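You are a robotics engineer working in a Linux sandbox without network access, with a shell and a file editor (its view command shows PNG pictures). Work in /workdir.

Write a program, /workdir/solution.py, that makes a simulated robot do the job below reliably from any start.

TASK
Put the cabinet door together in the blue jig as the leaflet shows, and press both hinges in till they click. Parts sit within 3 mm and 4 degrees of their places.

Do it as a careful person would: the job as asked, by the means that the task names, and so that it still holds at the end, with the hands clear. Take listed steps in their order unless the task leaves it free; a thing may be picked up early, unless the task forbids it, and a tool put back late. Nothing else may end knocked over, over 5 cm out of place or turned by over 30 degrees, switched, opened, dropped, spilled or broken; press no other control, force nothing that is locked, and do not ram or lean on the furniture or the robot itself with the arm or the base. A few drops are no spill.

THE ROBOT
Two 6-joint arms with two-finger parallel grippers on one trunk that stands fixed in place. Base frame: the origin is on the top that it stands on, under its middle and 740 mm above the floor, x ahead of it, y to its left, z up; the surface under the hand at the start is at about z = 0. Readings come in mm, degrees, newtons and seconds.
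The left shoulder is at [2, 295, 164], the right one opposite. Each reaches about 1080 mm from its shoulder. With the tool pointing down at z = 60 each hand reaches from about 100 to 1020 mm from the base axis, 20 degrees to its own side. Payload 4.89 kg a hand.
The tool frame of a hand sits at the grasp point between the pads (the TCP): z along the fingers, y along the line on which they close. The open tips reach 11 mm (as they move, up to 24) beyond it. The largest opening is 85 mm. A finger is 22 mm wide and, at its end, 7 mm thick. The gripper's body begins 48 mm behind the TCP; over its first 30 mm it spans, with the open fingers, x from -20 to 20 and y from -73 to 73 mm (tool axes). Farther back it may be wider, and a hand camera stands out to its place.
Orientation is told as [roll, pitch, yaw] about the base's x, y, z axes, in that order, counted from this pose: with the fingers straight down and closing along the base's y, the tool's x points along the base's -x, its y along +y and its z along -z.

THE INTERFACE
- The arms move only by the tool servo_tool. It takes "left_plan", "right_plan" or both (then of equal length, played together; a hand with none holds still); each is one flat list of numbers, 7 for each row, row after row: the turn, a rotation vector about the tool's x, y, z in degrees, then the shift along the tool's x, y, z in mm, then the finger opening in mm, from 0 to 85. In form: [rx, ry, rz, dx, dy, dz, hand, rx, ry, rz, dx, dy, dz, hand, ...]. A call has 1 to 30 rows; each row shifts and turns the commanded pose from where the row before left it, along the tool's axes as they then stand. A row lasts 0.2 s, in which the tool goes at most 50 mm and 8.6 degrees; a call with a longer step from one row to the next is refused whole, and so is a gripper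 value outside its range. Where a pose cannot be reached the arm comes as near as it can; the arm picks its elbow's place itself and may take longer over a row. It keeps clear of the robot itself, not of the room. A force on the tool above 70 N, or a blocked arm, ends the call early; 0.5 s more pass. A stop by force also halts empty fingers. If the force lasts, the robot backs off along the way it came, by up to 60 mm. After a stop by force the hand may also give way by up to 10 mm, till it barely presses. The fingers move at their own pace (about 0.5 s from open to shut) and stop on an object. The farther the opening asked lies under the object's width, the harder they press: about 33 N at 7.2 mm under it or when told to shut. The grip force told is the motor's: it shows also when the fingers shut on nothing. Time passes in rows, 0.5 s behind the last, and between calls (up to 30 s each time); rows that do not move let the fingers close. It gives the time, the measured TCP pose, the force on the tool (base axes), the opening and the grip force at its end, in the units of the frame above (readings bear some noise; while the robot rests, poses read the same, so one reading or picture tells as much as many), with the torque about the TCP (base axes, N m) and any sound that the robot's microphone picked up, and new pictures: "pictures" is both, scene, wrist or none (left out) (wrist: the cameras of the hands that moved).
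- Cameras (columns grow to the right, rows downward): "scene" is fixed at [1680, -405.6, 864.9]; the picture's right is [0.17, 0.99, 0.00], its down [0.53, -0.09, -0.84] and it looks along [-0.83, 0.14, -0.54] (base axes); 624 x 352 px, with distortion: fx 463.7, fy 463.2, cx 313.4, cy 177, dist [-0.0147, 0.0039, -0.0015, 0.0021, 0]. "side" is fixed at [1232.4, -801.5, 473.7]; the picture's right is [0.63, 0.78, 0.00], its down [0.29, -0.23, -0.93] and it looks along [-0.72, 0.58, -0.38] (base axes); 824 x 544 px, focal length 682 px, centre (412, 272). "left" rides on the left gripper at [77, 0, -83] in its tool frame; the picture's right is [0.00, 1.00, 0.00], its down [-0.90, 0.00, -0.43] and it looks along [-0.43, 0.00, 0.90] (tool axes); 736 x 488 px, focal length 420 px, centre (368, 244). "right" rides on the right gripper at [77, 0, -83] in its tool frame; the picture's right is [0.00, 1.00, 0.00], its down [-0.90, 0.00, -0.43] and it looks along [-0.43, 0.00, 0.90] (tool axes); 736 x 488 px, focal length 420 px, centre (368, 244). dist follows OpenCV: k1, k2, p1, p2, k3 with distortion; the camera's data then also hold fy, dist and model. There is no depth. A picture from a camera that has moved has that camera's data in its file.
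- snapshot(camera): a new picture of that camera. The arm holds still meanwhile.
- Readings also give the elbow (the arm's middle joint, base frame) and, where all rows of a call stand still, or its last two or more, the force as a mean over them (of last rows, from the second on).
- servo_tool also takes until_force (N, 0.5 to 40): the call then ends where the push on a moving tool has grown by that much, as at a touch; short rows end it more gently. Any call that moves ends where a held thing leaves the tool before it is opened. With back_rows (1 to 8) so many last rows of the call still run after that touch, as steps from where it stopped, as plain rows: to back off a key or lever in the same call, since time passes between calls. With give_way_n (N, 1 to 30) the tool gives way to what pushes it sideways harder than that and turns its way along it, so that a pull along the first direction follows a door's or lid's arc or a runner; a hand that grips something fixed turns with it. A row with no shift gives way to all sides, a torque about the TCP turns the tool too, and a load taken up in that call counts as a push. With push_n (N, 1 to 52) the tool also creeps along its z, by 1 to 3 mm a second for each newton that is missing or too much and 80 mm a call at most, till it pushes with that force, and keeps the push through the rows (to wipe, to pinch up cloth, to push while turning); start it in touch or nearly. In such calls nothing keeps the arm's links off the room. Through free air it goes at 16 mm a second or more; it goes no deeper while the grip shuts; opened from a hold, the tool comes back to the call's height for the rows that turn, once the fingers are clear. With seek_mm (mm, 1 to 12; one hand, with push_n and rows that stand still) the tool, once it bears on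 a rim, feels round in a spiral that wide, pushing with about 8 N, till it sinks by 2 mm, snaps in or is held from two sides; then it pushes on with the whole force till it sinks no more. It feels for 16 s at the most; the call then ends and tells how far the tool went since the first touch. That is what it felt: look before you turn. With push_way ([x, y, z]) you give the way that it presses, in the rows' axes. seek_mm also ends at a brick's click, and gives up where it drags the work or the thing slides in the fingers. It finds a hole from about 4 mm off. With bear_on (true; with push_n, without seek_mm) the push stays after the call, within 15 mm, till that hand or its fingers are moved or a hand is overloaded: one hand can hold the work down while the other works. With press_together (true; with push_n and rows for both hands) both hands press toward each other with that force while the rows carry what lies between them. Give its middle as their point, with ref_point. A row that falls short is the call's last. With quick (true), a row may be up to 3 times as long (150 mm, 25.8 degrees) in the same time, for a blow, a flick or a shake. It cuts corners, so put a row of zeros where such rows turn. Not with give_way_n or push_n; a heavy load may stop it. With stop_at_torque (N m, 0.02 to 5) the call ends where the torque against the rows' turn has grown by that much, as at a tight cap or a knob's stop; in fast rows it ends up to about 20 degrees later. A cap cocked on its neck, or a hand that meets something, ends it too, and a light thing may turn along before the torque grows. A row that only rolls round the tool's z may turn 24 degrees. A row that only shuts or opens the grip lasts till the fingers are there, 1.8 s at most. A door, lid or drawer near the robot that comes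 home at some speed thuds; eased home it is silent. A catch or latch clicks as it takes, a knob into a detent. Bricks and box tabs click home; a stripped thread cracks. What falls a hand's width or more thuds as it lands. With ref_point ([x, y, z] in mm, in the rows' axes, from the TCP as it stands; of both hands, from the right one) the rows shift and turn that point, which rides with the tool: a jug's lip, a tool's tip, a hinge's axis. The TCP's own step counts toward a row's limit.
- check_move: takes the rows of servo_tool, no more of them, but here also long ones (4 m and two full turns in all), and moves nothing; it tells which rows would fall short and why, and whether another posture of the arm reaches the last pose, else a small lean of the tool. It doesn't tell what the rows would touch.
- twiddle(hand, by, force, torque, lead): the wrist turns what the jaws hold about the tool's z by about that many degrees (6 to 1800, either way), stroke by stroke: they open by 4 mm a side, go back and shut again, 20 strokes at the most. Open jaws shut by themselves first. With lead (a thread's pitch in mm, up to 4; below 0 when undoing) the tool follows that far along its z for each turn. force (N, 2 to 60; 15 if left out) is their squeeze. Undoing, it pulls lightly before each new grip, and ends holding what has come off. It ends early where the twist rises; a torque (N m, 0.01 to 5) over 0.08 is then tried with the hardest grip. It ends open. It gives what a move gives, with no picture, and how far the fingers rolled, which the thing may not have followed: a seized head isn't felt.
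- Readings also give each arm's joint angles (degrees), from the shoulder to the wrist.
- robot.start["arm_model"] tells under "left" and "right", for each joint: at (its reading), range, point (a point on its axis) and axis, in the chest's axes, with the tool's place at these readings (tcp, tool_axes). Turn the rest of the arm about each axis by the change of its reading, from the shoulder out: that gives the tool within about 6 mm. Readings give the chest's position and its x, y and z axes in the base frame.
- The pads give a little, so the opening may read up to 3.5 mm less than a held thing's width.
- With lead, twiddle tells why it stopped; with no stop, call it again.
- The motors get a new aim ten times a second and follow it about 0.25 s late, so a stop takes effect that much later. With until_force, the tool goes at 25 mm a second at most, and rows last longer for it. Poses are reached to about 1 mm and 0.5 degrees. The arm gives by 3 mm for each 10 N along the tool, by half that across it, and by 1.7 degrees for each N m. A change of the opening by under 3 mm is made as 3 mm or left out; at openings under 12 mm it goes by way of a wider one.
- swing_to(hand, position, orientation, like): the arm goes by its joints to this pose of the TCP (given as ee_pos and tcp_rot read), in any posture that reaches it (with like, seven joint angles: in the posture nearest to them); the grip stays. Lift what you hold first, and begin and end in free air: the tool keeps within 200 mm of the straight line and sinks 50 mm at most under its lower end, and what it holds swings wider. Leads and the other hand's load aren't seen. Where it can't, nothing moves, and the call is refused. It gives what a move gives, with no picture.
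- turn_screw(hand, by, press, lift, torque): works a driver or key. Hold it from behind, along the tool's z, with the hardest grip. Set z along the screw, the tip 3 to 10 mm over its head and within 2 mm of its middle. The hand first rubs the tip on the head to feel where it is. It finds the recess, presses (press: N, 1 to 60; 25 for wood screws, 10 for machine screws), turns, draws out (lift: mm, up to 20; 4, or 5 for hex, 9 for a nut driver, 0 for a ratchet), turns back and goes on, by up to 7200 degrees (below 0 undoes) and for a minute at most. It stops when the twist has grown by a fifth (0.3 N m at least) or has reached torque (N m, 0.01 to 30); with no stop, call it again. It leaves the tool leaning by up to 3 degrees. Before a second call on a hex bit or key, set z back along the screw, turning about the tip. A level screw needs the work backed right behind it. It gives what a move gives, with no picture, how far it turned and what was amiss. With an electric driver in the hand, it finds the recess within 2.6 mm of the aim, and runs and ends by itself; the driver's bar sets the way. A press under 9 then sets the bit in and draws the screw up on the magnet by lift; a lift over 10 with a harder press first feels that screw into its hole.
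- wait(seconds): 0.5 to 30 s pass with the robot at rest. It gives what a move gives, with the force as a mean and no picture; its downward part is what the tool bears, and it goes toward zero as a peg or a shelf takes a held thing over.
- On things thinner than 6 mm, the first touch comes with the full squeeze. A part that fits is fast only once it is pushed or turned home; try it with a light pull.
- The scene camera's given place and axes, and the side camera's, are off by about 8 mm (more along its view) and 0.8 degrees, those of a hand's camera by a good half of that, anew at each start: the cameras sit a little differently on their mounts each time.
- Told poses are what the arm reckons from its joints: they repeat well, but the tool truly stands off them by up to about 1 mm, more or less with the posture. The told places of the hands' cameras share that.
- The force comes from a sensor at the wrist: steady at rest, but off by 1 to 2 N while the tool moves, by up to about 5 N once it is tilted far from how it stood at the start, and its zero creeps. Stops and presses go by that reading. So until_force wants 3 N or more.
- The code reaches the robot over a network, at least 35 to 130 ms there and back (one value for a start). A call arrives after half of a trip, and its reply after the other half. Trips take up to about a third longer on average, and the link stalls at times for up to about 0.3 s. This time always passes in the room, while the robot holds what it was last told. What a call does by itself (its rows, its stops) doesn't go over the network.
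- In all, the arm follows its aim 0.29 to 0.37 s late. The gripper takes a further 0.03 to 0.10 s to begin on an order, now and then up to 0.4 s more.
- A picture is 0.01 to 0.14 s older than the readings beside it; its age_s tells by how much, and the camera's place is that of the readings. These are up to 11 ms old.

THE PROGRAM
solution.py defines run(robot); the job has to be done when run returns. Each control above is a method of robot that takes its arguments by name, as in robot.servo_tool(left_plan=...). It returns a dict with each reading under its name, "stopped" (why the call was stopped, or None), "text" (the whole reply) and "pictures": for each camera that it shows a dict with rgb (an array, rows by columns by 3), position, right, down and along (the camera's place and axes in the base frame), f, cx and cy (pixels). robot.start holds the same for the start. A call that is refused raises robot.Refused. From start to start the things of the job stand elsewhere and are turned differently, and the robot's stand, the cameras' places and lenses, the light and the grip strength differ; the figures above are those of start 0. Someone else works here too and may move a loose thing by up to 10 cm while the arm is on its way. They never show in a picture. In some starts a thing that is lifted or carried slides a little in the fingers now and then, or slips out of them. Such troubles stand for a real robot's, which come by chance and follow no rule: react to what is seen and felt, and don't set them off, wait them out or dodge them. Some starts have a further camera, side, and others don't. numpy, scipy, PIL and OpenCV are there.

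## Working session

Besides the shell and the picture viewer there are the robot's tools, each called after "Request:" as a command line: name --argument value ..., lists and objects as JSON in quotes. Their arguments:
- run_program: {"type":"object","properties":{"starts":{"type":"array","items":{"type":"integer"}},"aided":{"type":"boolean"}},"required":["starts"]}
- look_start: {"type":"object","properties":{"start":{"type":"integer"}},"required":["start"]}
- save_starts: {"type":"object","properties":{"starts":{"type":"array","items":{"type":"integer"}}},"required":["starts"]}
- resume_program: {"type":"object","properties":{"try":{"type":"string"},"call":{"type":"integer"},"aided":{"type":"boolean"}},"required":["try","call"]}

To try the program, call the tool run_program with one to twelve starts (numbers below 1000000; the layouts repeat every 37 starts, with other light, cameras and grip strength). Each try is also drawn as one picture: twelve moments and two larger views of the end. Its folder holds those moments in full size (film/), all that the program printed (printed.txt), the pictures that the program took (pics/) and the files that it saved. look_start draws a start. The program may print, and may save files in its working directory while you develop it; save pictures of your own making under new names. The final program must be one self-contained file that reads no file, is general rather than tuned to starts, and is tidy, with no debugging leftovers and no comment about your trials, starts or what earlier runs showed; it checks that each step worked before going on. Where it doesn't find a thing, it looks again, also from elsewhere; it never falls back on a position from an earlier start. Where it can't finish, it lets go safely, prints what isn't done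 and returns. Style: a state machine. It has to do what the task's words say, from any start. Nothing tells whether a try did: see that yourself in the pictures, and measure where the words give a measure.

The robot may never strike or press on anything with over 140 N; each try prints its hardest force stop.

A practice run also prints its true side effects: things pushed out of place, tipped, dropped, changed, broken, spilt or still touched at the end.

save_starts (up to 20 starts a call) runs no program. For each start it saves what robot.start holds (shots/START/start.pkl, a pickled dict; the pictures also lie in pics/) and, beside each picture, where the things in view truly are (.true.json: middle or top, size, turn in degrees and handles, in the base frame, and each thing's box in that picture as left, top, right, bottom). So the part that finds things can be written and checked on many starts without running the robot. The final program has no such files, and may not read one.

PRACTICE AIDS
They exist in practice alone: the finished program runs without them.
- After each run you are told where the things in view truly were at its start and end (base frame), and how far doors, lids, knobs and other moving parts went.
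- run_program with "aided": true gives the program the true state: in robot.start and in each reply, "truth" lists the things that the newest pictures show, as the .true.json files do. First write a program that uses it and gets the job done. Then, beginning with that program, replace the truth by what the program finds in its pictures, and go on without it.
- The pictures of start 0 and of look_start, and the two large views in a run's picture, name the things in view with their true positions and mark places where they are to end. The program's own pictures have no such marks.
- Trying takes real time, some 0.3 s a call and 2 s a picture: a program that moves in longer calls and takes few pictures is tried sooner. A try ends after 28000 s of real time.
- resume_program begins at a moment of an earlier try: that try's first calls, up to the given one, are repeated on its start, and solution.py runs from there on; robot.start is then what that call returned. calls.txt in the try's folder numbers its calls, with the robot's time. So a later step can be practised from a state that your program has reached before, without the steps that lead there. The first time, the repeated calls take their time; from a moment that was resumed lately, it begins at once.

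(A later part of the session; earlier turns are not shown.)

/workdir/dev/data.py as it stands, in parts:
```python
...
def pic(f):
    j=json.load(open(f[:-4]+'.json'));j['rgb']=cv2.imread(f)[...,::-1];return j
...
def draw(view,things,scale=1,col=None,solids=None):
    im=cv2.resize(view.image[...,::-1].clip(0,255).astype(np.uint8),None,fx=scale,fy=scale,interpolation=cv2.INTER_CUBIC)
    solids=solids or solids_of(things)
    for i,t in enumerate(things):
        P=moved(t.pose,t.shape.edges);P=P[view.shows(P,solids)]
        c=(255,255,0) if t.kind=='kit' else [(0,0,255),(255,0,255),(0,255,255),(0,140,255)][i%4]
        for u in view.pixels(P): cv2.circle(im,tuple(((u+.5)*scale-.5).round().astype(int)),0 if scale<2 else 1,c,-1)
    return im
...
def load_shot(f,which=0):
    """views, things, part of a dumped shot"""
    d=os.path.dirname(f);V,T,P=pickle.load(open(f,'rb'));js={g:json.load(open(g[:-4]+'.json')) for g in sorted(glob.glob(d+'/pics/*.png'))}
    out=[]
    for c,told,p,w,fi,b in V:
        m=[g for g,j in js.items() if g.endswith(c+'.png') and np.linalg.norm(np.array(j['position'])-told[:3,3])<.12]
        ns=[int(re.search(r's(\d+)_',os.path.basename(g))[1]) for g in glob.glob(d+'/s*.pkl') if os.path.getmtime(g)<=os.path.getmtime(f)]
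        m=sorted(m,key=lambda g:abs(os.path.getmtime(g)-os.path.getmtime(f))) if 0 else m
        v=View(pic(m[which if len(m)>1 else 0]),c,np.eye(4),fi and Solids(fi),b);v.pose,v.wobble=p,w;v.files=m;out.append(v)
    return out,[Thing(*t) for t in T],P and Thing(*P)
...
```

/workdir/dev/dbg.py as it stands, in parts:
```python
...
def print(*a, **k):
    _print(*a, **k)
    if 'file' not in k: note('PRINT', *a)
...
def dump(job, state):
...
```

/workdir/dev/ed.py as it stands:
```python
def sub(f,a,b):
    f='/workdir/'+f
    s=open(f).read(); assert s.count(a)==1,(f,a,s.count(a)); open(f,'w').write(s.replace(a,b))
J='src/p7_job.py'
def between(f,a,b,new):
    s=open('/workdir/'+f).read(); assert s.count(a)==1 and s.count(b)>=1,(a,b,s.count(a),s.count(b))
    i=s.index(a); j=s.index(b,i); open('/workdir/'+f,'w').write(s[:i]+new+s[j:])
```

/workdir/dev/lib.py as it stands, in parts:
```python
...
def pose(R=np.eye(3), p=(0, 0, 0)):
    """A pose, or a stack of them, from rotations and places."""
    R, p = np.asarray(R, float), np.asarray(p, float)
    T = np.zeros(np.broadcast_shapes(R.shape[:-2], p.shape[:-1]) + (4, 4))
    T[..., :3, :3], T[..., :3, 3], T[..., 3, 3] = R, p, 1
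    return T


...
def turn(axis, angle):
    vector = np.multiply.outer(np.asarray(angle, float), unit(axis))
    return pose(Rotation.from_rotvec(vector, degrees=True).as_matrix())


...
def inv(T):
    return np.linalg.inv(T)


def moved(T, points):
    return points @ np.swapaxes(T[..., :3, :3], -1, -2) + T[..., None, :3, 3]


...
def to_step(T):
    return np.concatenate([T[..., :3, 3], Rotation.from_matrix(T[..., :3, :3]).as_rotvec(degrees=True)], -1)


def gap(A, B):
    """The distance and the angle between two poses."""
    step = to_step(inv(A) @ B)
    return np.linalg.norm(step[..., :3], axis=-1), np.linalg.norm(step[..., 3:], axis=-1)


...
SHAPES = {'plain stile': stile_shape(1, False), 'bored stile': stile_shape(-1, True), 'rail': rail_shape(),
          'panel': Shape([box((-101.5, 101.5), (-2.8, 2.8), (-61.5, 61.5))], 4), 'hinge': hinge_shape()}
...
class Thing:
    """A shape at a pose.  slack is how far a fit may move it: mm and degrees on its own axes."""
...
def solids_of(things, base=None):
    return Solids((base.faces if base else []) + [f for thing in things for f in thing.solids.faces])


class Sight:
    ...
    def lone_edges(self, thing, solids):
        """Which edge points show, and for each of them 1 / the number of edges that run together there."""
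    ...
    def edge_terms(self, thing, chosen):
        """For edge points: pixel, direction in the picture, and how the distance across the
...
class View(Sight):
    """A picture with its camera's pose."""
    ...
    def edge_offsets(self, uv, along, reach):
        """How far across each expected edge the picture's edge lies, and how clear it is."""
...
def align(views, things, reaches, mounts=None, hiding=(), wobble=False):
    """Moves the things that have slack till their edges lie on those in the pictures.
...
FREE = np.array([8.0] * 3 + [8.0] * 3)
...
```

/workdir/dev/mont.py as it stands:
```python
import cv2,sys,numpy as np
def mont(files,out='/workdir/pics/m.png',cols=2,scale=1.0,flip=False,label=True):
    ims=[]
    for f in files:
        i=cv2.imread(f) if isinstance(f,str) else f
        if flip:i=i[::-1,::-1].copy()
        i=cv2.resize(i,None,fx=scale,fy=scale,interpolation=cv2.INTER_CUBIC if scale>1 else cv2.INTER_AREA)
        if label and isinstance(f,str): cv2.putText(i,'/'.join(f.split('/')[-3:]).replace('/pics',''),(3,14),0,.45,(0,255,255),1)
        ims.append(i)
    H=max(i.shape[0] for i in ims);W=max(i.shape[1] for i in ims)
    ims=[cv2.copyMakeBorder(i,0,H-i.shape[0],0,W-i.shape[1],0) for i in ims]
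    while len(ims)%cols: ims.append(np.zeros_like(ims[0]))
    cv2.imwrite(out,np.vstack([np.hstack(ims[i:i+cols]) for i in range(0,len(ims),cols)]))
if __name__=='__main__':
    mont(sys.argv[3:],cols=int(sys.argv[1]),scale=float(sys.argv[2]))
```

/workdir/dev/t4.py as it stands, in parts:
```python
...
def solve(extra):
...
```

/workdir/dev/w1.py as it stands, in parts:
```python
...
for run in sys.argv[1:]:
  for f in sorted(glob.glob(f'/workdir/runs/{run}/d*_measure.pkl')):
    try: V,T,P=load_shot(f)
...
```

View /tmp/a.jpg

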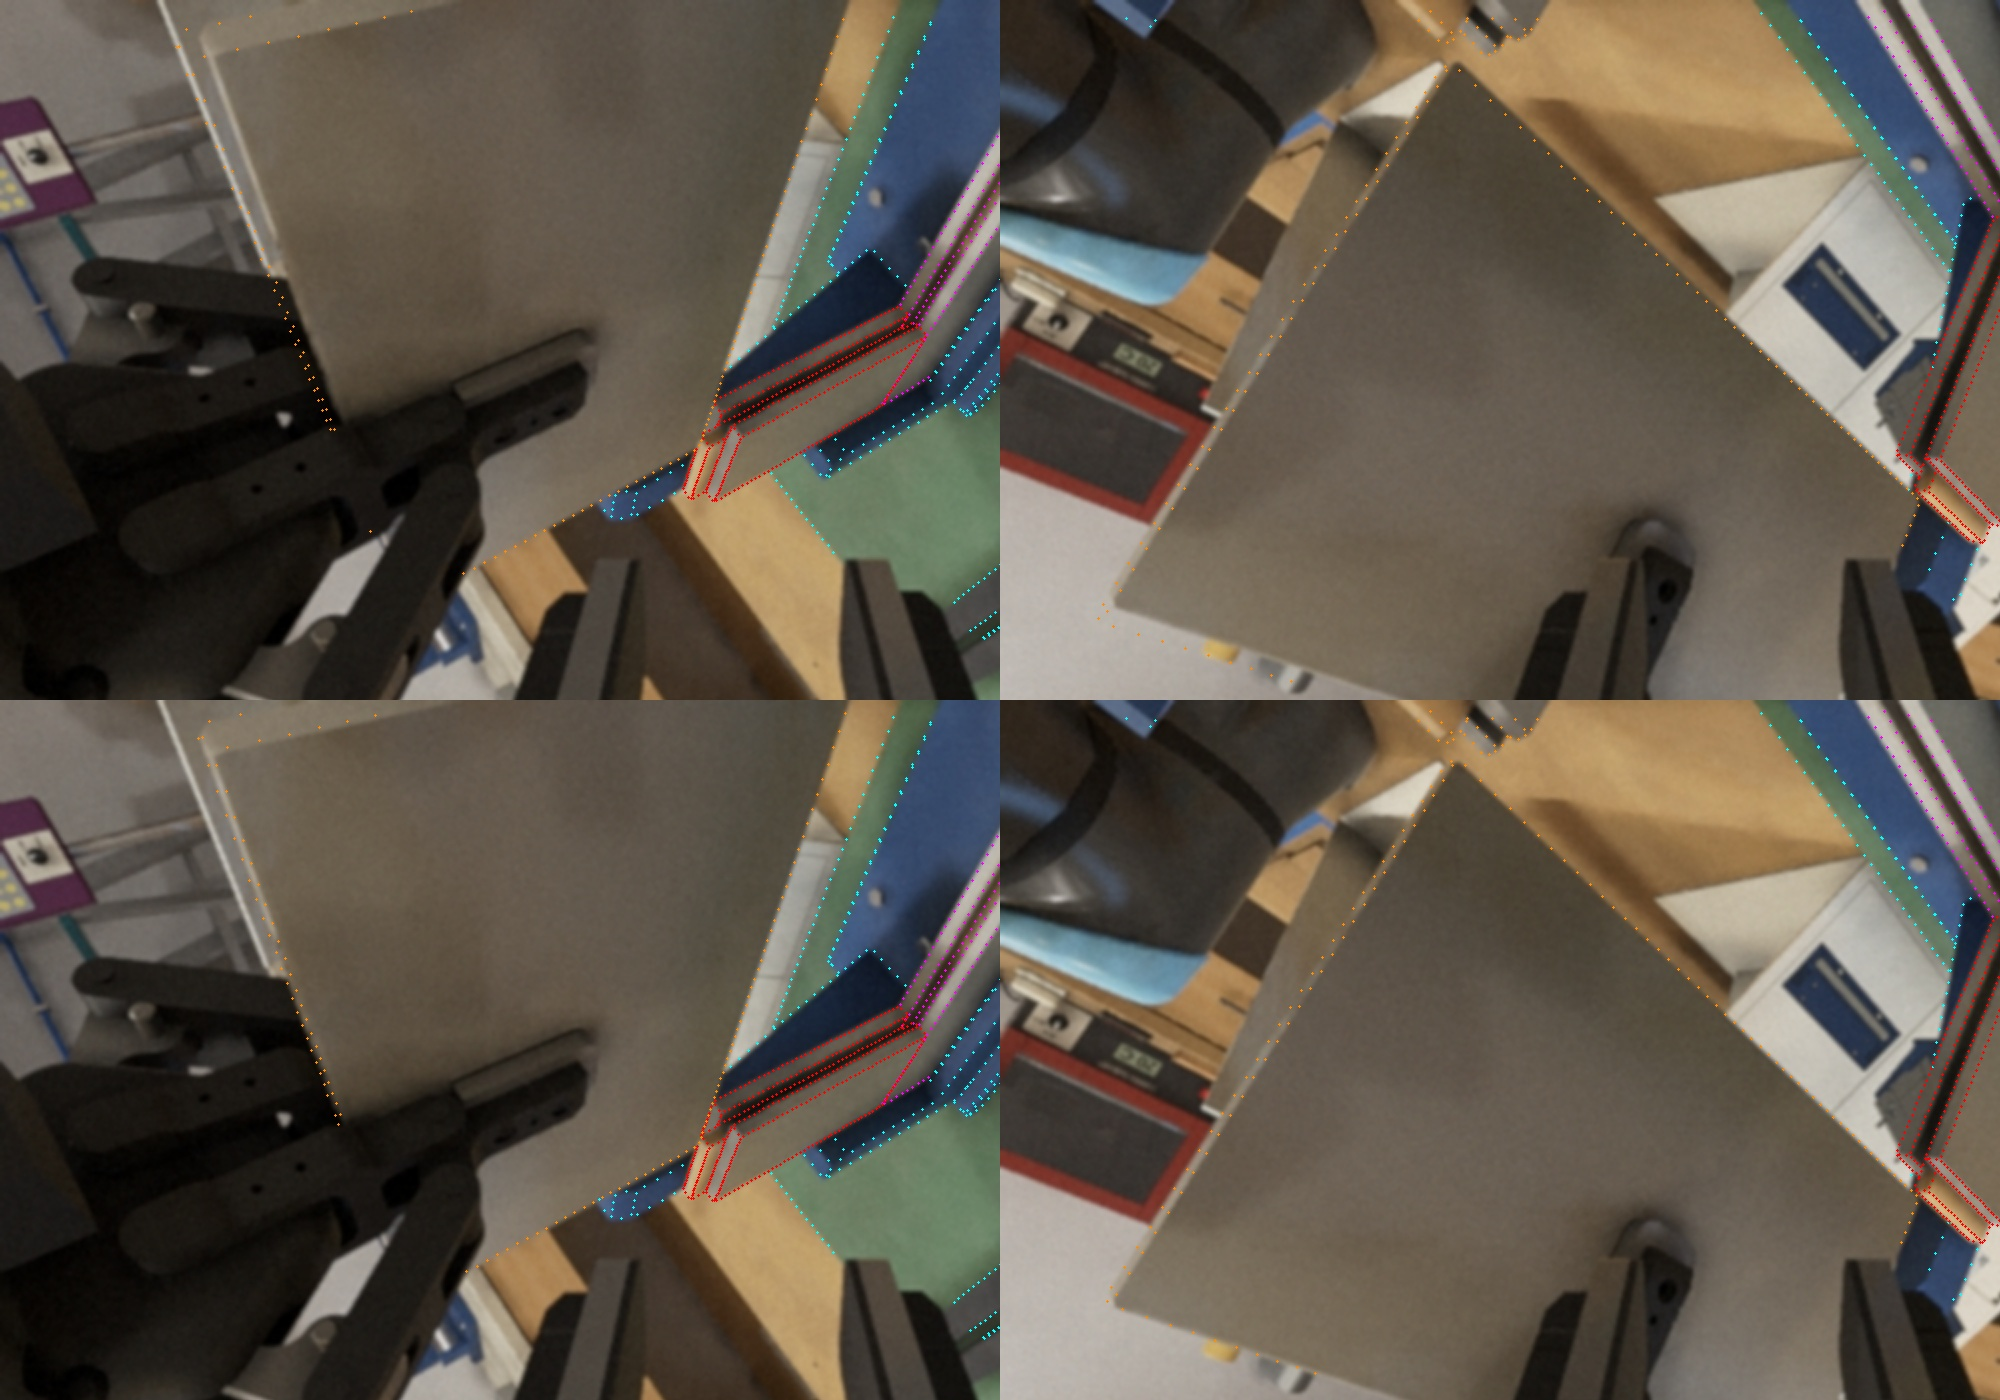

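```bash
cd /workdir; ls runs/022_start3 | grep -v "^[ds][0-9]"; for s in 23 26 13; do echo "=== $s"; grep -v "hardest press\|^lead\|^there\|^gate\|^steered\|^squeeze" runs/022_start$s/printed.txt | cut -c1-170 | head -60; done
```

```text
calls.txt
film
film.png
pics
printed.txt
solution.py
=== 23
STATE survey 0.00 0
kit [ 534.61 -186.72    0.22   -0.01   -0.02  134.94] 0.83 [array([ 0.74, -1.71,  0.91, -0.11, -0.11, -0.29]), array([-0.04,  2.87, -8.72, -0.19,  0.07,  0.09])]
bores [-33.77 -10.63 -58.92  34.35]
   panel [295.3  40.2  73.9] x [-1. -0. -0.] up [-0. -0.  1.] sup 0.96 805 cover 0
   plain stile [ -0.1 -58.   40.5] x [-1. -0.  0.] up [ 0. -0.  1.] sup 0.97 1441 cover 0
   bored stile [  -0.1 -124.6   41.2] x [ 1.  0. -0.] up [-0. -0.  1.] sup 0.93 1037 cover 0
   rail [-213.8  -85.5   39.5] x [ 0.98  0.19 -0.  ] up [-0.    1.   -0.08] sup 0.92 1093 cover 0
   rail [-223.1    8.6   25.8] x [ 0.91 -0.41 -0.02] up [-0.02  1.   -0.06] sup 0.95 536 cover 0
   hinge [ 235.  -109.7   27. ] x [0. 1. 0.] up [ 0. -0.  1.] sup 0.91 1519 cover 0
   hinge [ 410.2 -100.8   24.1] x [-1.    0.02  0.01] up [0.01 0.   1.  ] sup 0.91 1040 cover 0
STATE choose 38.40 18
choose plain stile [0.] [ 0.  40.  52.5]
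STATE locate 38.40 18
   plain stile [  1.  -57.6  40.5] x [-1.  0. -0.] up [-0. -0. -1.] sup 0.93 431 cover 0.99
STATE plan 78.00 22
plan right hand_over 6.58 43.00 [ 50.     0.   -29.79] [0. 0. 1.] [1. 0. 0.] [189.53 -71.59 201.77 101.98 -25.55  -4.72]
STATE take 78.00 22
gripped 19.20 [0.4 0.1 2.4] [ 0.04 -0.39 -0.18  0.02  0.15  0.08]
STATE carry 110.30 30
STATE hand_over 126.70 34
weak 0.79
measured [ 1.37  0.07  1.66 -0.33  0.15  0.21] sup 0.79 300 kit 0.90 []
STATE take 140.60 40
again the plain stile has moved
STATE hand_over 147.40 43
weak 0.62
measured [-0.3  -0.4  -0.1   0.24  0.04  0.08] sup 0.62 1027 kit 0.87 []
weak 0.59
measured [-0.23 -0.49 -0.14  0.27  0.04  0.07] sup 0.59 1488 kit 0.87 []
weak 0.61
measured [-0.32 -0.41 -0.14  0.27  0.03  0.08] sup 0.61 1980 kit 0.89 []
hand_over: the plain stile is not made out in the hand
STATE recover 174.00 56
STATE set_aside 186.20 58
STATE carry 186.20 58
STATE lay_down 194.60 59
   # 60 ["stopped in row 15 (right hand): the force on the tool changed by as much as was asked; the commanded pose now lies on the row's line, as far along as the tool g
laid [ 0.24 -1.07  1.15  0.16  0.05  0.17] stopped in row 15 (right hand): the force on the tool changed by as much as was asked; the commanded pose now lies on the row's
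STATE choose 203.20 62
STATE survey 203.20 62
kit [ 534.48 -186.65    0.11    0.01   -0.04  134.89] 0.83 [array([ 0.44, -2.06,  0.93, -0.15, -0.08, -0.3 ]), array([ 0.17,  2.98, -8.6 , -0.17,  0.05,  0.09])]
   panel [295.2  40.2  73.9] x [-1. -0. -0.] up [-0. -0.  1.] sup 0.95 844 cover 0
   plain stile [ -1.3 -43.7  40.5] x [ 1.   -0.01 -0.  ] up [-0.  0.  1.] sup 0.94 1493 cover 0
   bored stile [   0.  -124.6   41. ] x [ 1.  0. -0.] up [-0. -0.  1.] sup 0.96 964 cover 0
   rail [-213.8  -85.6   39.4] x [ 0.98  0.19 -0.  ] up [-0.    1.   -0.08] sup 0.96 1170 cover 0
   rail [-223.1    8.6   25.9] x [ 0.91 -0.41 -0.01] up [-0.01  1.   -0.06] sup 0.98 613 cover 0
   hinge [ 235.1 -109.8   27. ] x [-0.  1.  0.] up [0. 0. 1.] sup 0.91 1031 cover 0
   hinge [ 410.2 -100.5   24. ] x [-1.    0.02  0.01] up [0.01 0.   1.  ] sup 0.88 810 cover 0
STATE choose 258.70 89
choose plain stile [0.] [ 0.  40.  52.5]
STATE locate 258.70 89
   plain stile [ -0.7 -44.1  41.3] x [ 1. -0. -0.] up [-0.    0.01  1.  ] sup 0.83 844 cover 1.00
STATE plan 301.70 94
plan right line_up 4.30 43.00 [-0.    0.   29.79] [ 0.  0. -1.] [-1.  0. -0.] [ 0.  40.  52.5 -0.   0.   0. ]
STATE take 301.70 94
gripped 18.80 [0.3 0.8 0.2] [-0.21 -0.39  0.74  0.17  0.26 -0.36]
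STATE carry 329.90 104
STATE line_up 336.00 107
measured [-0.89 -1.03 -0.2   0.27 -0.25  0.21] sup 0.95 247 kit 0.85 []
measured [ 0.66 -0.13 -0.22 -0.08 -0.09 -0.03] sup 0.91 577 kit 0.86 []
=== 26
STATE survey 0.00 0
kit [ 569.76 -221.41    1.72    0.01   -0.03  135.17] 0.80 [array([-0.69, -3.62,  7.65, -0.15,  0.39, -0.3 ]), array([ 2.7 , -2.8 ,  6.81, -0.28, -0.2 , -0.13])]
bores [-86.56 -30.34 -59.55   6.33]
missing ['the bores']
bores [ -82.61 -196.97 -327.77    8.9 ]
missing ['the bores']
bores [-175.73 -184.99 -366.22   13.79]
survey: not found: the bores
STATE recover 172.40 56
STATE survey 172.40 56
kit [ 569.77 -221.73    0.74   -0.     -0.05  135.03] 0.84 [array([-1.55, -3.84,  8.79, -0.25,  0.45, -0.16]), array([ 2.7 , -2.42,  7.86, -0.31, -0.26,  0.04])]
bores [-88.19 -15.79 -84.65  32.64]
   panel [295.3  40.2  73.9] x [-1. -0. -0.] up [-0. -0.  1.] sup 0.93 864 cover 0
   plain stile [ -0.  -58.1  40.4] x [-1. -0.  0.] up [0. 0. 1.] sup 0.94 1383 cover 0
   bored stile [   0.1 -124.6   40.8] x [ 1.  0. -0.] up [-0. -0.  1.] sup 0.92 1065 cover 0
   rail [-327.2   12.7   23. ] x [-0.58 -0.81  0.  ] up [0. 1. 0.] sup 0.91 1046 cover 0
   rail [-219.8   37.7   28.8] x [ 0.94 -0.35 -0.01] up [-0.01  0.99 -0.12] sup 0.97 875 cover 0
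   hinge [283.1 -26.2  25.3] x [ 0.63 -0.77  0.06] up [ 0.06 -0.06  1.  ] sup 0.84 1294 cover 0
   hinge [427.7 -88.3  18.6] x [ 0.24 -0.93 -0.28] up [-0.28 -0.39  0.88] sup 0.83 1215 cover 0
STATE choose 252.70 79
choose plain stile [0.] [ 0.  40.  52.5]
STATE locate 252.70 79
   plain stile [ -0.9 -58.3  39.6] x [-1.  0. -0.] up [-0.    0.01  1.  ] sup 0.90 637 cover 0.99
STATE plan 299.60 86
plan right line_up 4.30 43.00 [-0.    0.   29.79] [ 0.  0. -1.] [-1.  0. -0.] [-0.  40.  52.5 -0.  -0.  -0. ]
STATE take 299.60 86
gripped 18.70 [-1.  -0.6 -0.5] [-0.21  0.39 -0.09 -0.05  0.27  0.02]
STATE carry 322.10 95
STATE line_up 335.60 98
measured [ 0.31 -0.53  0.87 -0.91 -0.07 -0.07] sup 0.90 194 kit 0.85 []
measured [-0.01  0.46 -0.12  0.59 -0.18 -0.09] sup 0.88 517 kit 0.85 []
STATE insert 356.10 110
   # 126 ["stopped in row 5 (right hand): the force on the tool changed by as much as was asked; the commanded pose now lies on the row's line, as far along as the tool g
   # 128 ["stopped in row 6 (right hand): the force on the tool changed by as much as was asked; the commanded pose now lies on the row's line, as far along as the tool g
   # 130 ["stopped in row 9 (right hand): the force on the tool changed by as much as was asked; the commanded pose now lies on the row's line, as far along as the tool g
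   # 132 ["stopped in row 10 (right hand): the force on the tool changed by as much as was asked; the commanded pose now lies on the row's line, as far along as the tool 
again the plain stile does not go home
STATE line_up 390.30 137
weak 0.18
measured [-2.29 -0.04  0.88  0.35 14.66  0.13] sup 0.85 570 kit 0.84 []
measured [ 0.54  0.2  -0.82 -0.34  0.02  0.1 ] sup 0.81 518 kit 0.76 []
STATE insert 411.00 149
   # 163 ["stopped in row 7 (right hand): the force on the tool changed by as much as was asked; the commanded pose now lies on the row's line, as far along as the tool g
   # 165 ["stopped in row 6 (right hand): the force on the tool changed by as much as was asked; the commanded pose now lies on the row's line, as far along as the tool g
   # 167 ["stopped in row 8 (right hand): the force on the tool changed by as much as was asked; the commanded pose now lies on the row's line, as far along as the tool g
   # 170 ["stopped in row 3 (right hand): the force on the tool changed by as much as was asked; the commanded pose now lies on the row's line, as far along as the tool g
again the plain stile does not go home
STATE line_up 446.60 175
weak 0.31
measured [-2.55 -0.43  2.25  0.15 19.57 -0.15] sup 0.89 640 kit 0.89 []
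line_up: the plain stile has slid too far in the fingers
STATE recover 450.60 179
STATE set_aside 460.90 181
STATE carry 460.90 181
STATE lay_down 469.80 183
   # 184 ["stopped in row 15 (right hand): the force on the tool changed by as much as was asked; the commanded pose now lies on the row's line, as far along as the tool 
laid [ 0.41 -0.45 -0.32 -0.28 -0.05 -0.06] stopped in row 15 (right hand): the force on the tool changed by as much as was asked; the commanded pose now lies on the row's
STATE choose 478.50 186
STATE survey 478.50 186
kit [ 569.87 -222.08    0.52    0.02   -0.04  135.01] 0.84 [array([-2.2 , -4.02,  8.99, -0.26,  0.51, -0.15]), array([ 2.72, -2.34,  7.93, -0.29, -0.26,  0.04])]
=== 13
STATE survey 0.00 0
kit [ 464.48 -186.79    0.32   -0.04   -0.04  135.02] 0.83 [array([-3.98, -2.05, -0.69,  0.35,  0.14,  0.05]), array([ 2.03,  1.19, -3.65, -0.03, -0.5 , -0.04])]
bores [-18.64 -54.7   43.46 -13.01]
   panel [295.   40.1  73.9] x [-1.  0.  0.] up [ 0. -0.  1.] sup 0.95 894 cover 0
   plain stile [ 16.9 -66.   40.7] x [ 1.   -0.03 -0.  ] up [-0.  0.  1.] sup 0.97 1587 cover 0
   bored stile [  -0.1 -124.5   41. ] x [ 1.  0. -0.] up [-0. -0.  1.] sup 0.90 1040 cover 0
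   rail [-107.6   -0.8   51. ] x [ 1. -0. -0.] up [-0.   -0.82  0.57] sup 0.83 1067 cover 0
   rail [-407.   -59.7   25.7] x [-0.37  0.91 -0.16] up [-0.16  0.97  0.21] sup 0.86 1176 cover 0
   hinge [ 235.  -109.7   27.2] x [0. 1. 0.] up [ 0. -0.  1.] sup 0.91 1496 cover 0
   hinge [381.8 -77.5  25.4] x [-0.86  0.51  0.07] up [0.07 0.06 1.  ] sup 0.87 987 cover 0
STATE choose 48.70 20
choose rail [0.] None
STATE locate 48.70 20
   rail [-107.1   -0.2   50.2] x [ 1. -0. -0.] up [-0.   -0.82  0.58] sup 0.84 856 cover 0.99
STATE plan 86.30 24
plan right lay_down 9.95 81.00 [  0.   -13.98   0.  ] [0. 1. 0.] [0. 0. 1.] [-276.32   80.63   21.5   -89.75   -7.88    7.88]
STATE take 86.30 24
gripped 56.70 [ 0.2 -0.3  0.8] [-0.03  0.24 -0.1   0.18 -0.08 -0.06]
STATE carry 114.10 32
   # 33 ['heard: thud', 'stopped in row 20 (right hand): the held thing left the tool; the commanded pose is now the measured one'] {'heard': 'thud'}
carry: the rail slipped in the right hand
STATE recover 119.10 33
STATE survey 124.20 35
kit [ 464.48 -186.87    0.41   -0.05   -0.05  135.02] 0.87 [array([-4.39, -2.44, -0.69,  0.29,  0.18,  0.07]), array([ 2.11,  1.36, -3.54, -0.01, -0.51, -0.04])]
   panel [295.   40.2  73.8] x [-1. -0.  0.] up [ 0. -0.  1.] sup 0.95 930 cover 0
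   plain stile [ 16.8 -66.2  40.7] x [ 1.   -0.03 -0.  ] up [-0.  0.  1.] sup 0.95 1564 cover 0
   bored stile [   0.  -124.5   40.9] x [ 1.  0. -0.] up [-0. -0.  1.] sup 0.96 1010 cover 0
   rail [-275.9   76.1   22.8] x [ 0.98  0.18 -0.02] up [-0.02 -1.    0.  ] sup 0.92 917 cover 0
   rail [-407.2  -59.7   25.5] x [-0.37  0.91 -0.16] up [-0.16  0.97  0.2 ] sup 0.90 1158 cover 0
   hinge [ 235.  -109.7   27.1] x [0. 1. 0.] up [0. 0. 1.] sup 0.91 1241 cover 0
   hinge [381.8 -77.4  25.3] x [-0.86  0.51  0.07] up [0.07 0.07 1.  ] sup 0.89 955 cover 0
STATE choose 175.30 56
choose plain stile [0.] [ 0.  40.  52.5]
STATE locate 175.30 56
   plain stile [ 18.  -65.3  39.6] x [ 1.   -0.03 -0.  ] up [-0.  0.  1.] sup 0.91 727 cover 0.94
STATE plan 212.20 60
plan right line_up 4.30 43.00 [-0.    0.   29.79] [ 0.  0. -1.] [-1.  0. -0.] [ 0.  40.  52.5 -0.   0.   0. ]
STATE take 212.20 60
gripped 18.90 [0.1 0.1 0.1] [ 0.36  0.08 -0.43  0.01 -0.01 -0.11]
STATE carry 233.30 68
STATE line_up 239.80 71
measured [ 1.64 -0.72  0.81 -0.58  0.09 -0.05] sup 0.81 253 kit 0.91 []
measured [-1.21 -0.    0.37  0.09 -0.08 -0.2 ] sup 0.88 562 kit 0.87 []
STATE insert 255.90 82
   # 95 ["stopped in row 8 (right hand): the force on the tool changed by as much as was asked; the commanded pose now lies on the row's line, as far along as the tool go
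   # 97 ["stopped in row 5 (right hand): the force on the tool changed by as much as was asked; the commanded pose now lies on the row's line, as far along as the tool go
   # 99 ["stopped in row 7 (right hand): the force on the tool changed by as much as was asked; the commanded pose now lies on the row's line, as far along as the tool go
   # 101 ["stopped in row 6 (right hand): the force on the tool changed by as much as was asked; the commanded pose now lies on the row's line, as far along as the tool g
again the plain stile does not go home
STATE line_up 285.30 106
weak 0.26
measured [-3.1  -0.08  0.73  0.32  9.68 -0.12] sup 0.87 613 kit 0.84 []
measured [ 0.18  0.16 -0.1  -0.05  0.04  0.03] sup 0.93 605 kit 0.86 []
STATE insert 305.80 118
STATE release 341.80 148
released [-0.19 -0.01  0.75  0.04  0.05 -0.01] 0.96
STATE choose 352.30 153
choose rail [-2.32  7.32  7.24 -3.06] [121.5  40.  134. ]
STATE locate 352.30 153
   rail [-275.2   77.3   21.7] x [ 0.98  0.18 -0.03] up [-0.03 -1.   -0.01] sup 0.77 695 cover 1.00
```

```bash
cd /workdir/dev; cat > t3.py <<'E'
from data import *
V,T,P=load_shot(f'/workdir/runs/022_start23/d02_locate.pkl',-1)
oth=[t for t in T if t.kind!='plain stile'];K=T[0].pose
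ims=[]
for tw in (np.eye(4),turn(X,180)):
    p=Thing(P.kind,P.pose@tw,FREE)
    align(V,[p],[5,4,4,3,3,2,2],hiding=oth)
    print(to_step(inv(K)@p.pose),p.support,p.seen,p.evidence)
    ims.append(np.hstack([draw(v,oth+[p],1.4) for v in V]))
cv2.imwrite('/tmp/a.jpg',np.vstack(ims))
for v in V: print(moved(inv(K),v.pose[None,:3,3]))
E
python t3.py
```

```text
[  1.01 -57.64  40.59   0.08 179.96  -0.23] 0.9316639419040504 431.9833249447972 143.27329238800976
[  0.96 -57.34  40.24  -0.12  -0.72 179.88] 0.8068938463115122 585.5144925301727 121.1393454307006
[[188.42 -72.63 226.33]]
[[ 114.18 -195.74  215.33]]
```

View /tmp/a.jpg

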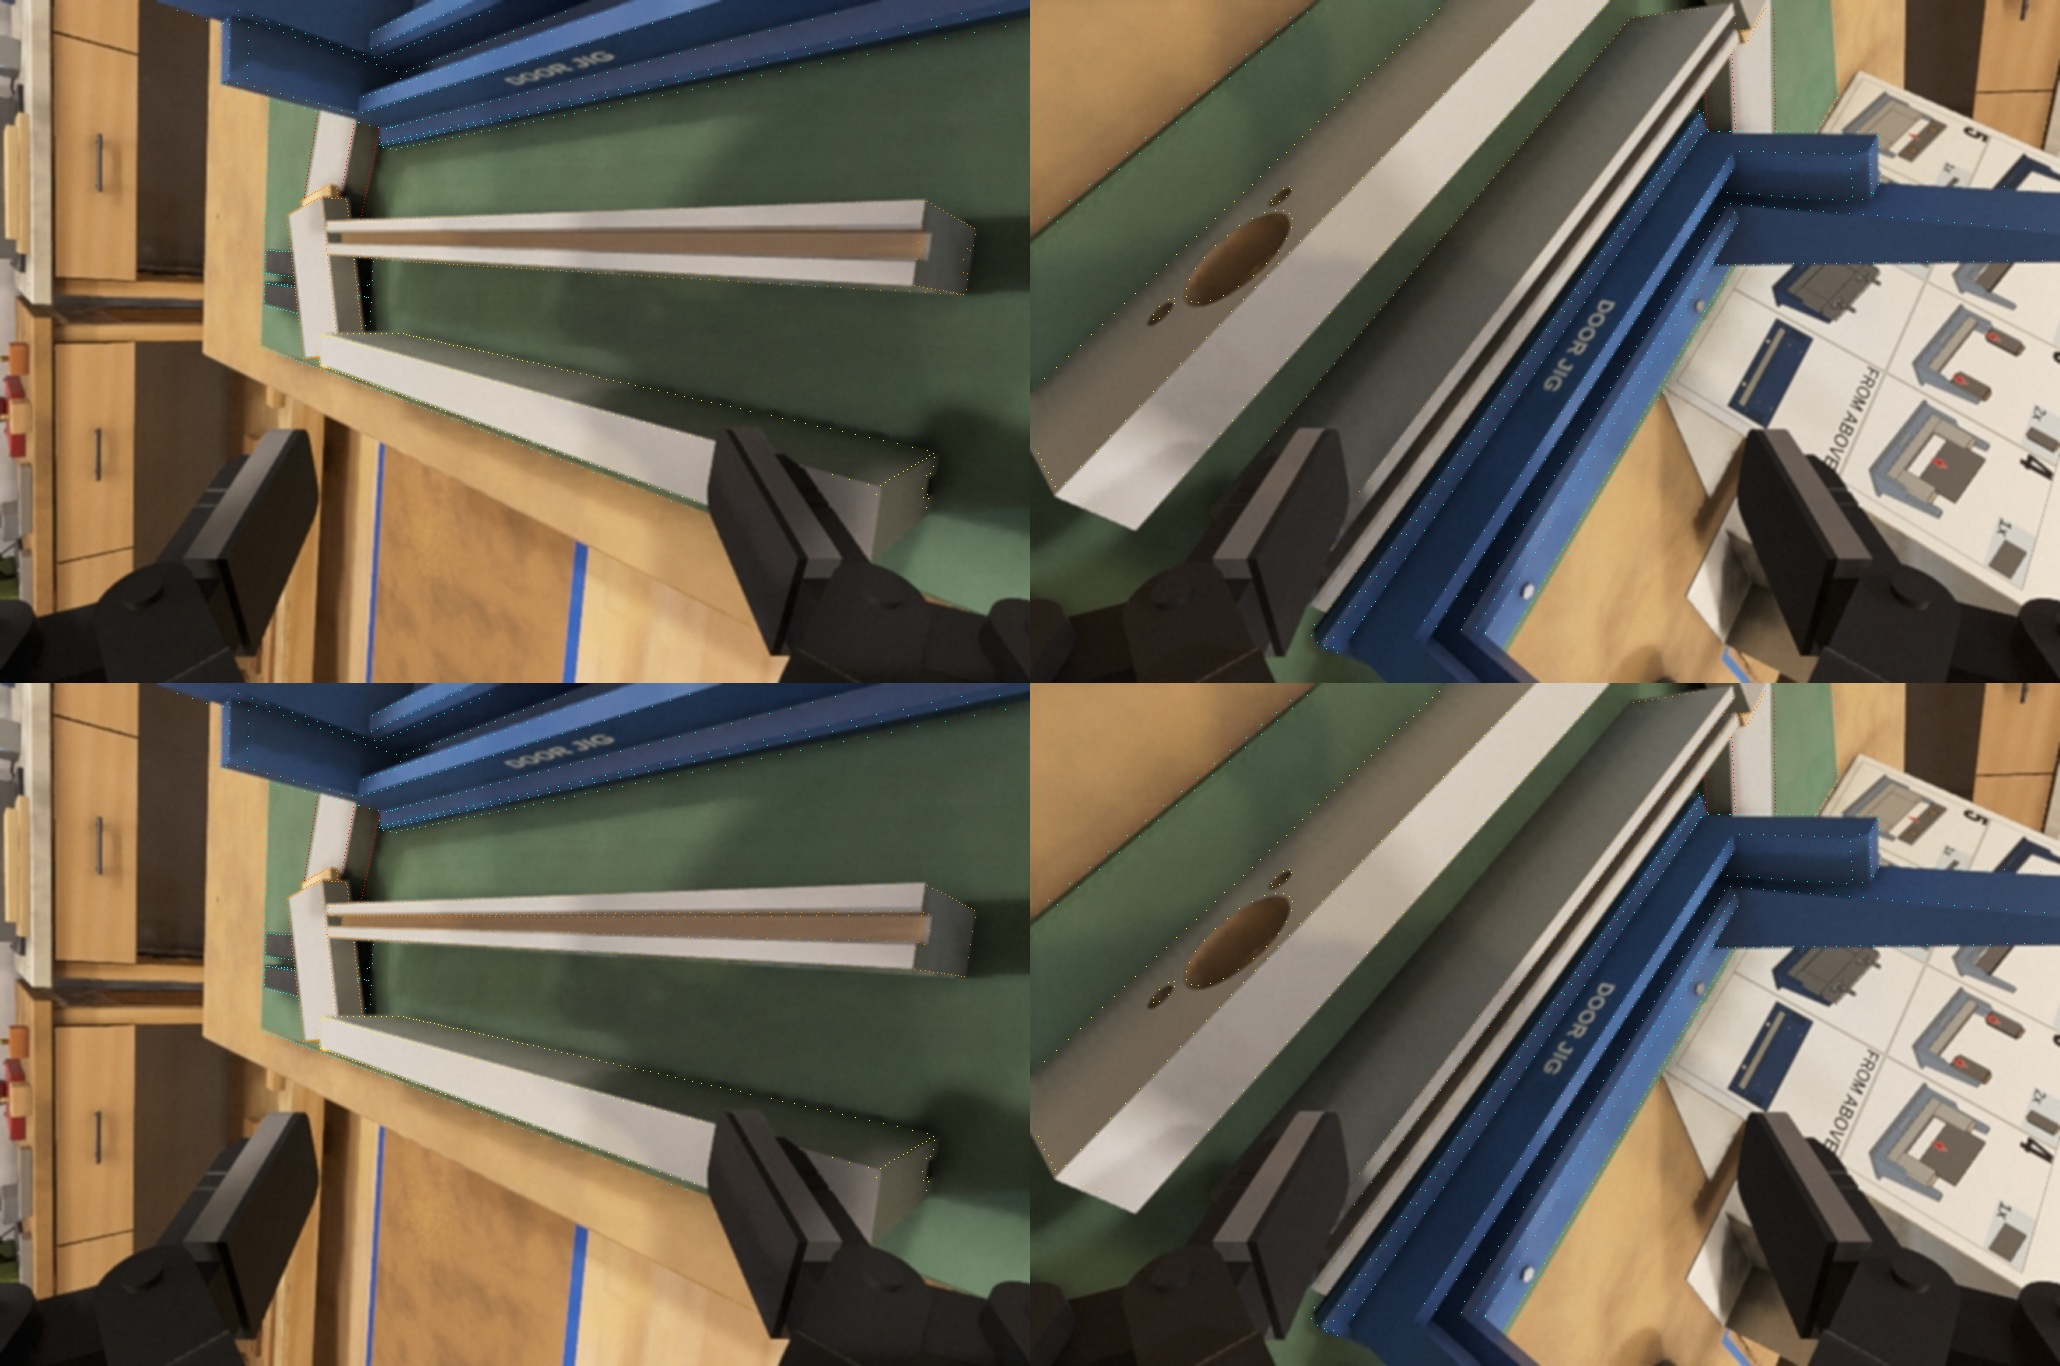

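```bash
cd /workdir/dev; python - <<'E'
from ed import *
s=open('data.py').read()
i=s.index("        ns=[int(");j=s.index("        v=View(pic(m[which")
s=s[:i]+s[j:]
s=s.replace("v=View(pic(m[which if len(m)>1 else 0]),c,","m=sorted(m,key=lambda g:abs(int(os.path.basename(g).split('_')[0])-guess))\n        v=View(pic(m[0]),c,")
s=s.replace("    out=[]\n","    out=[];own=[int(os.path.basename(g).split('_')[0]) for c,told,*_ in V for m in [[g for g,j in js.items() if g.endswith(c+'.png') and np.linalg.norm(np.array(j['position'])-told[:3,3])<.12]] if len(m)==1 for g in m];guess=np.median(own)+.6 if own else 1e9\n")
open('data.py','w').write(s)
E
cat > t5.py <<'E'
from data import *
rec={k:[] for k in SHAPES}
for run in ['022_start%d'%s for s in (0,1,3,6,13,26)]:
    for f in sorted(glob.glob(f'/workdir/runs/{run}/d*_measure.pkl')+glob.glob(f'/workdir/runs/{run}/d*_locate.pkl')):
        V,T,P=load_shot(f)
        oth=[t for t in T if t.kind!=P.kind or gap(t.pose,P.pose)[0]>25];sol=solids_of(oth+[P])
        F,W=np.zeros((2,len(P.shape.edges)))
        for v in V:
            shown,lone=v.lone_edges(P,sol)
            if len(lone)<3: continue
            uv,al,fa,bt,bc=v.edge_terms(P,shown);off,cl=v.edge_offsets(uv,al,2)
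            close=abs(off)<np.maximum(1.2,.45*np.linalg.norm(bt[:,:3],axis=1))
            F[shown]+=fa*lone*np.minimum(2*cl,1)*close;W[shown]+=fa*lone
        rec[P.kind].append(('measure' in f,F,W))
pickle.dump(rec,open('/tmp/rec.pkl','wb'))
E
time python t5.py; cat > t6.py <<'E'
from data import *
rec=pickle.load(open('/tmp/rec.pkl','rb'))
for k in sys.argv[1:]:
    sh=SHAPES[k];F=sum(r[1] for r in rec[k]);W=sum(r[2] for r in rec[k]);print(k,F.sum()/W.sum())
    groups={}
    for i,(p,t) in enumerate(zip(sh.edges,sh.tangents)):
        a=abs(t).argmax();q=p.copy();q[a]=np.nan;q[1]=abs(q[1])
        if k!='hinge': q[0 if k!='rail' else 2]=abs(q[0 if k!='rail' else 2])
        key=tuple(np.nan_to_num(q.round(1),nan=999)) if abs(t[a])>.99 else ('curve',round(p[2],0) if k=='hinge' else 0,int(np.hypot(*p[:2])>19.5 ) if k=='hinge' else 0)
        groups.setdefault(key,[]).append(i)
    for key,ix in sorted(groups.items(),key=lambda g:-W[g[1]].sum()):
        if W[ix].sum()>W.sum()*.008: print('   ',[('_' if x==999 else float(x) if not isinstance(x,str) else x) for x in key],'%.1f%% rate %.2f'%(100*W[ix].sum()/W.sum(),F[ix].sum()/W[ix].sum()))
E
python t6.py 'plain stile' rail hinge
```

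```text
plain stile 0.8881740941894145
    ['_', 9.5, 28.5] 33.4% rate 0.94
    ['_', 3.4, 28.5] 32.6% rate 0.81
    ['_', 3.4, 19.0] 12.6% rate 0.89
    ['_', 9.5, -28.5] 12.3% rate 0.99
    [150.0, 9.5, '_'] 6.3% rate 0.87
    [150.0, '_', 28.5] 1.4% rate 0.77
rail 0.8662073132066141
    [28.5, 9.5, '_'] 20.7% rate 0.93
    [-28.5, 9.5, '_'] 17.7% rate 0.89
    ['_', 9.5, 53.0] 17.0% rate 0.94
    ['_', 3.0, 61.6] 16.1% rate 0.76
    [-28.5, 3.4, '_'] 9.6% rate 0.78
    ['_', 3.0, 53.0] 5.4% rate 0.92
    [28.5, '_', 53.0] 2.8% rate 0.85
    [28.4, 3.0, '_'] 2.4% rate 0.91
    ['_', 3.4, 53.0] 2.2% rate 0.90
    [-19.0, 3.0, '_'] 1.8% rate 0.62
    [-28.5, '_', 53.0] 1.5% rate 0.87
hinge 0.735392806485265
    ['_', 6.2, 17.0] 13.6% rate 0.89
    ['_', 7.9, 14.5] 8.8% rate 0.85
    ['_', 7.9, 2.5] 8.8% rate 0.47
    [-17.8, '_', 1.2] 7.8% rate 0.93
    ['curve', -12.0, 0.0] 5.6% rate 0.74
    ['_', 10.0, 1.2] 4.4% rate 0.66
    ['_', 31.0, 1.2] 3.7% rate 0.90
    ['_', 5.0, 11.3] 3.5% rate 0.69
    [63.6, 7.9, '_'] 3.4% rate 0.63
    ['curve', 1.0, 0.0] 2.9% rate 0.89
    [-10.0, '_', 1.2] 2.7% rate 0.22
    [63.6, '_', 14.5] 2.3% rate 0.57
    ['curve', 0.0, 0.0] 2.3% rate 0.82
    [63.6, '_', 2.5] 2.0% rate 0.58
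    [62.6, '_', 17.0] 1.9% rate 0.83
    [-1.4, '_', 1.2] 1.9% rate 0.91
    [-0.3, 5.0, '_'] 1.6% rate 0.66
    [12.6, 7.9, '_'] 1.5% rate 0.51
    [-0.3, '_', 11.3] 1.5% rate 0.78
    [13.8, '_', 17.0] 1.4% rate 0.88
    ['_', 5.0, 1.2] 1.4% rate 0.75
    [-1.4, '_', 0.0] 1.4% rate 0.87
    ['_', 31.0, 0.0] 1.3% rate 0.79
    [-6.1, 23.9, '_'] 1.1% rate 0.42
    [-8.1, 25.9, '_'] 1.1% rate 0.56
    ['_', 16.8, -11.5] 1.0% rate 0.69
real	0m9.626s
user	0m9.363s
sys	0m0.423s
```

```bash
cd /workdir/dev; cat > t5.py <<'E'
from data import *
rec={k:[] for k in SHAPES}
for run in ['022_start%d'%s for s in (0,1,3,6,13,26)]:
    for f in sorted(glob.glob(f'/workdir/runs/{run}/d*_measure.pkl')+glob.glob(f'/workdir/runs/{run}/d*_locate.pkl')):
        V,T,P=load_shot(f)
        oth=[t for t in T if t.kind!=P.kind or gap(t.pose,P.pose)[0]>25];sol=solids_of(oth+[P])
        for v in V:
            shown,lone=v.lone_edges(P,sol)
            if len(lone)<3: continue
            uv,al,fa,bt,bc=v.edge_terms(P,shown);off,cl=v.edge_offsets(uv,al,3)
            rec[P.kind].append(np.c_[np.flatnonzero(shown),fa*lone,off,cl,bt[:,:3]])
pickle.dump(rec,open('/tmp/rec.pkl','wb'))
E
time python t5.py; cat > t6.py <<'E'
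from data import *
rec=pickle.load(open('/tmp/rec.pkl','rb'))
for k in sys.argv[1:]:
    sh=SHAPES[k];R=np.vstack(rec[k]);I=R[:,0].astype(int);print(k)
    groups={};sg=np.ones((len(sh.edges),3));sg[:,1]=np.sign(sh.edges[:,1]+1e-9)
    if k!='hinge': c=0 if k!='rail' else 2; sg[:,c]=np.sign(sh.edges[:,c]+1e-9)
    for i,(p,t) in enumerate(zip(sh.edges*sg,sh.tangents)):
        a=abs(t).argmax();q=p.copy();q[a]=np.nan
        key=tuple(np.nan_to_num(q.round(1),nan=999)) if abs(t[a])>.99 else ('curve',round(p[2],0) if k=='hinge' else 0,int(np.hypot(*p[:2])>19.5 ) if k=='hinge' else 0)
        groups.setdefault(key,[]).append(i)
    for key,ix in sorted(groups.items(),key=lambda g:-R[np.isin(I,g[1]),1].sum()):
        m=np.isin(I,ix);w,off,cl,J=R[m,1],R[m,2],R[m,3],R[m,4:]*sg[I[m]]
        if w.sum()<R[:,1].sum()*.008: continue
        d=np.zeros(3)
        for _ in range(10):
            ww=w*w*cl/(1+((off-J@d)/.7)**2);d=np.linalg.solve(J.T@(J*ww[:,None])+np.eye(3)*20,J.T@(ww*off))
        tol=np.maximum(1.2,.45*np.linalg.norm(J,axis=1));c2=np.minimum(2*cl,1)
        print('   %-22s'%[('_' if x==999 else float(x) if not isinstance(x,str) else x) for x in key],'%4.1f%% clear %.2f rate %.2f -> %.2f'%(100*w.sum()/R[:,1].sum(),w@c2/w.sum(),w@(c2*(abs(off)<tol))/w.sum(),w@(c2*(abs(off-J@d)<tol))/w.sum()),d)
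E
python t6.py 'plain stile' 'bored stile' rail panel hinge
```

```text
plain stile
   ['_', 9.5, 28.5]       33.4% clear 0.98 rate 0.94 -> 0.96 [0.   0.11 0.19]
   ['_', 3.4, 28.5]       32.6% clear 0.98 rate 0.79 -> 0.84 [ 0.   -0.12 -0.4 ]
   ['_', 3.4, 19.0]       12.6% clear 0.93 rate 0.88 -> 0.88 [ 0.   -0.05 -0.06]
   ['_', 9.5, -28.5]      12.3% clear 1.00 rate 0.99 -> 0.99 [ 0.    0.02 -0.01]
   [150.0, 9.5, '_']       6.3% clear 0.92 rate 0.86 -> 0.87 [0.01 0.1  0.  ]
   [150.0, '_', 28.5]      1.4% clear 0.94 rate 0.75 -> 0.77 [ 0.05 -0.    0.16]
bored stile
   ['_', 9.5, 28.5]       46.2% clear 0.99 rate 0.98 -> 0.98 [0.   0.08 0.01]
   ['_', 9.5, -28.5]      20.0% clear 0.96 rate 0.93 -> 0.93 [ 0.    0.04 -0.02]
   ['curve', 0.0, 0.0]    14.2% clear 1.00 rate 0.94 -> 0.95 [0.06 0.12 0.04]
   [150.0, 9.5, '_']      10.5% clear 0.93 rate 0.88 -> 0.89 [ 0.03  0.1  -0.  ]
   [150.0, '_', 28.5]      2.4% clear 0.96 rate 0.85 -> 0.85 [ 0.11 -0.    0.1 ]
   ['_', 9.5, -7.2]        1.0% clear 1.00 rate 0.98 -> 0.97 [ 0.    0.05 -0.16]
   ['_', 9.5, 0.2]         1.0% clear 1.00 rate 1.00 -> 1.00 [-0.   -0.03  0.1 ]
rail
   [28.5, 9.5, '_']       20.7% clear 0.94 rate 0.92 -> 0.92 [ 0.06 -0.01 -0.  ]
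   [-28.5, 9.5, '_']      17.7% clear 0.96 rate 0.88 -> 0.92 [-0.19 -0.11 -0.  ]
   ['_', 9.5, 53.0]       17.0% clear 0.97 rate 0.94 -> 0.94 [-0.    0.07  0.03]
   ['_', 3.0, 61.6]       16.1% clear 0.96 rate 0.74 -> 0.78 [ 0.   -0.27  0.15]
   [-28.5, 3.4, '_']       9.6% clear 0.99 rate 0.76 -> 0.86 [ 0.4  -0.23  0.  ]
   ['_', 3.0, 53.0]        5.4% clear 0.98 rate 0.91 -> 0.92 [ 0.   -0.06 -0.04]
   [28.5, '_', 53.0]       2.8% clear 0.93 rate 0.84 -> 0.84 [0.01 0.   0.06]
   [28.4, 3.0, '_']        2.4% clear 0.96 rate 0.90 -> 0.90 [-0.14  0.   -0.  ]
   ['_', 3.4, 53.0]        2.2% clear 0.97 rate 0.88 -> 0.89 [ 0.   -0.14  0.01]
   [-19.0, 3.0, '_']       1.8% clear 0.95 rate 0.59 -> 0.84 [ 0.57 -0.1   0.  ]
   [-28.5, '_', 53.0]      1.5% clear 0.97 rate 0.86 -> 0.87 [-0.03 -0.    0.08]
panel
   ['_', 2.8, 61.5]       39.8% clear 0.94 rate 0.74 -> 0.74 [-0.   -0.02 -0.01]
   [101.5, 2.8, '_']      39.1% clear 0.94 rate 0.87 -> 0.91 [ 0.01  0.23 -0.  ]
   ['_', 2.8, -61.5]      20.4% clear 0.98 rate 0.93 -> 0.92 [-0.   -0.05  0.01]
hinge
   ['_', 6.2, 17.0]       13.6% clear 0.94 rate 0.89 -> 0.90 [ 0.   -0.12 -0.06]
   ['_', 7.9, 14.5]        8.8% clear 0.94 rate 0.83 -> 0.85 [-0.    0.14  0.26]
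   ['_', 7.9, 2.5]         8.8% clear 0.87 rate 0.43 -> 0.63 [-0.   -0.92  0.3 ]
   [-17.8, '_', 1.2]       7.8% clear 0.96 rate 0.93 -> 0.93 [-0.05 -0.   -0.09]
   ['curve', -12.0, 0.0]   5.6% clear 0.94 rate 0.73 -> 0.77 [-0.15 -0.55 -0.18]
   ['_', 10.0, 1.2]        4.4% clear 0.98 rate 0.65 -> 0.93 [ 0.    0.55 -0.04]
   ['_', 31.0, 1.2]        3.7% clear 0.97 rate 0.88 -> 0.88 [ 0.   -0.03 -0.15]
   ['_', 5.0, 11.3]        3.5% clear 0.86 rate 0.68 -> 0.73 [ 0.   -0.34 -0.09]
   [63.6, 7.9, '_']        3.4% clear 0.90 rate 0.59 -> 0.59 [-0.04  0.   -0.  ]
   ['curve', 1.0, 0.0]     2.9% clear 0.99 rate 0.87 -> 0.92 [-0.08  0.2  -0.19]
   [-10.0, '_', 1.2]       2.7% clear 0.89 rate 0.14 -> 0.85 [-1.03 -0.    0.1 ]
   [63.6, '_', 14.5]       2.3% clear 0.92 rate 0.52 -> 0.74 [0.55 0.   0.07]
   ['curve', 0.0, 0.0]     2.3% clear 0.98 rate 0.78 -> 0.78 [0.01 0.05 0.1 ]
   [63.6, '_', 2.5]        2.0% clear 0.81 rate 0.53 -> 0.52 [0.01 0.   0.14]
   [62.6, '_', 17.0]       1.9% clear 0.96 rate 0.82 -> 0.84 [-0.18  0.   -0.16]
   [-1.4, '_', 1.2]        1.9% clear 1.00 rate 0.86 -> 0.88 [ 0.15 -0.    0.01]
   [-0.3, 5.0, '_']        1.6% clear 0.95 rate 0.65 -> 0.69 [-0.28  0.17  0.  ]
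   [12.6, 7.9, '_']        1.5% clear 0.83 rate 0.48 -> 0.53 [ 0.25 -0.3  -0.  ]
   [-0.3, '_', 11.3]       1.5% clear 0.94 rate 0.76 -> 0.75 [ 0.16 -0.    0.01]
   [13.8, '_', 17.0]       1.4% clear 0.99 rate 0.87 -> 0.89 [ 0.16  0.   -0.01]
   ['_', 5.0, 1.2]         1.4% clear 0.96 rate 0.72 -> 0.78 [0.   0.26 0.44]
   [-1.4, '_', 0.0]        1.4% clear 1.00 rate 0.85 -> 0.86 [-0.03  0.    0.01]
   ['_', 31.0, 0.0]        1.3% clear 1.00 rate 0.76 -> 0.82 [-0.   -0.09  0.18]
   [-6.1, 23.9, '_']       1.1% clear 0.86 rate 0.41 -> 0.45 [ 0.29 -0.1  -0.  ]
   [-8.1, 25.9, '_']       1.1% clear 0.89 rate 0.56 -> 0.58 [ 0.11 -0.13  0.  ]
   ['_', 16.8, -11.5]      1.0% clear 0.89 rate 0.69 -> 0.79 [ 0.   -0.54 -0.24]
real	0m8.988s
user	0m9.125s
sys	0m0.372s
```

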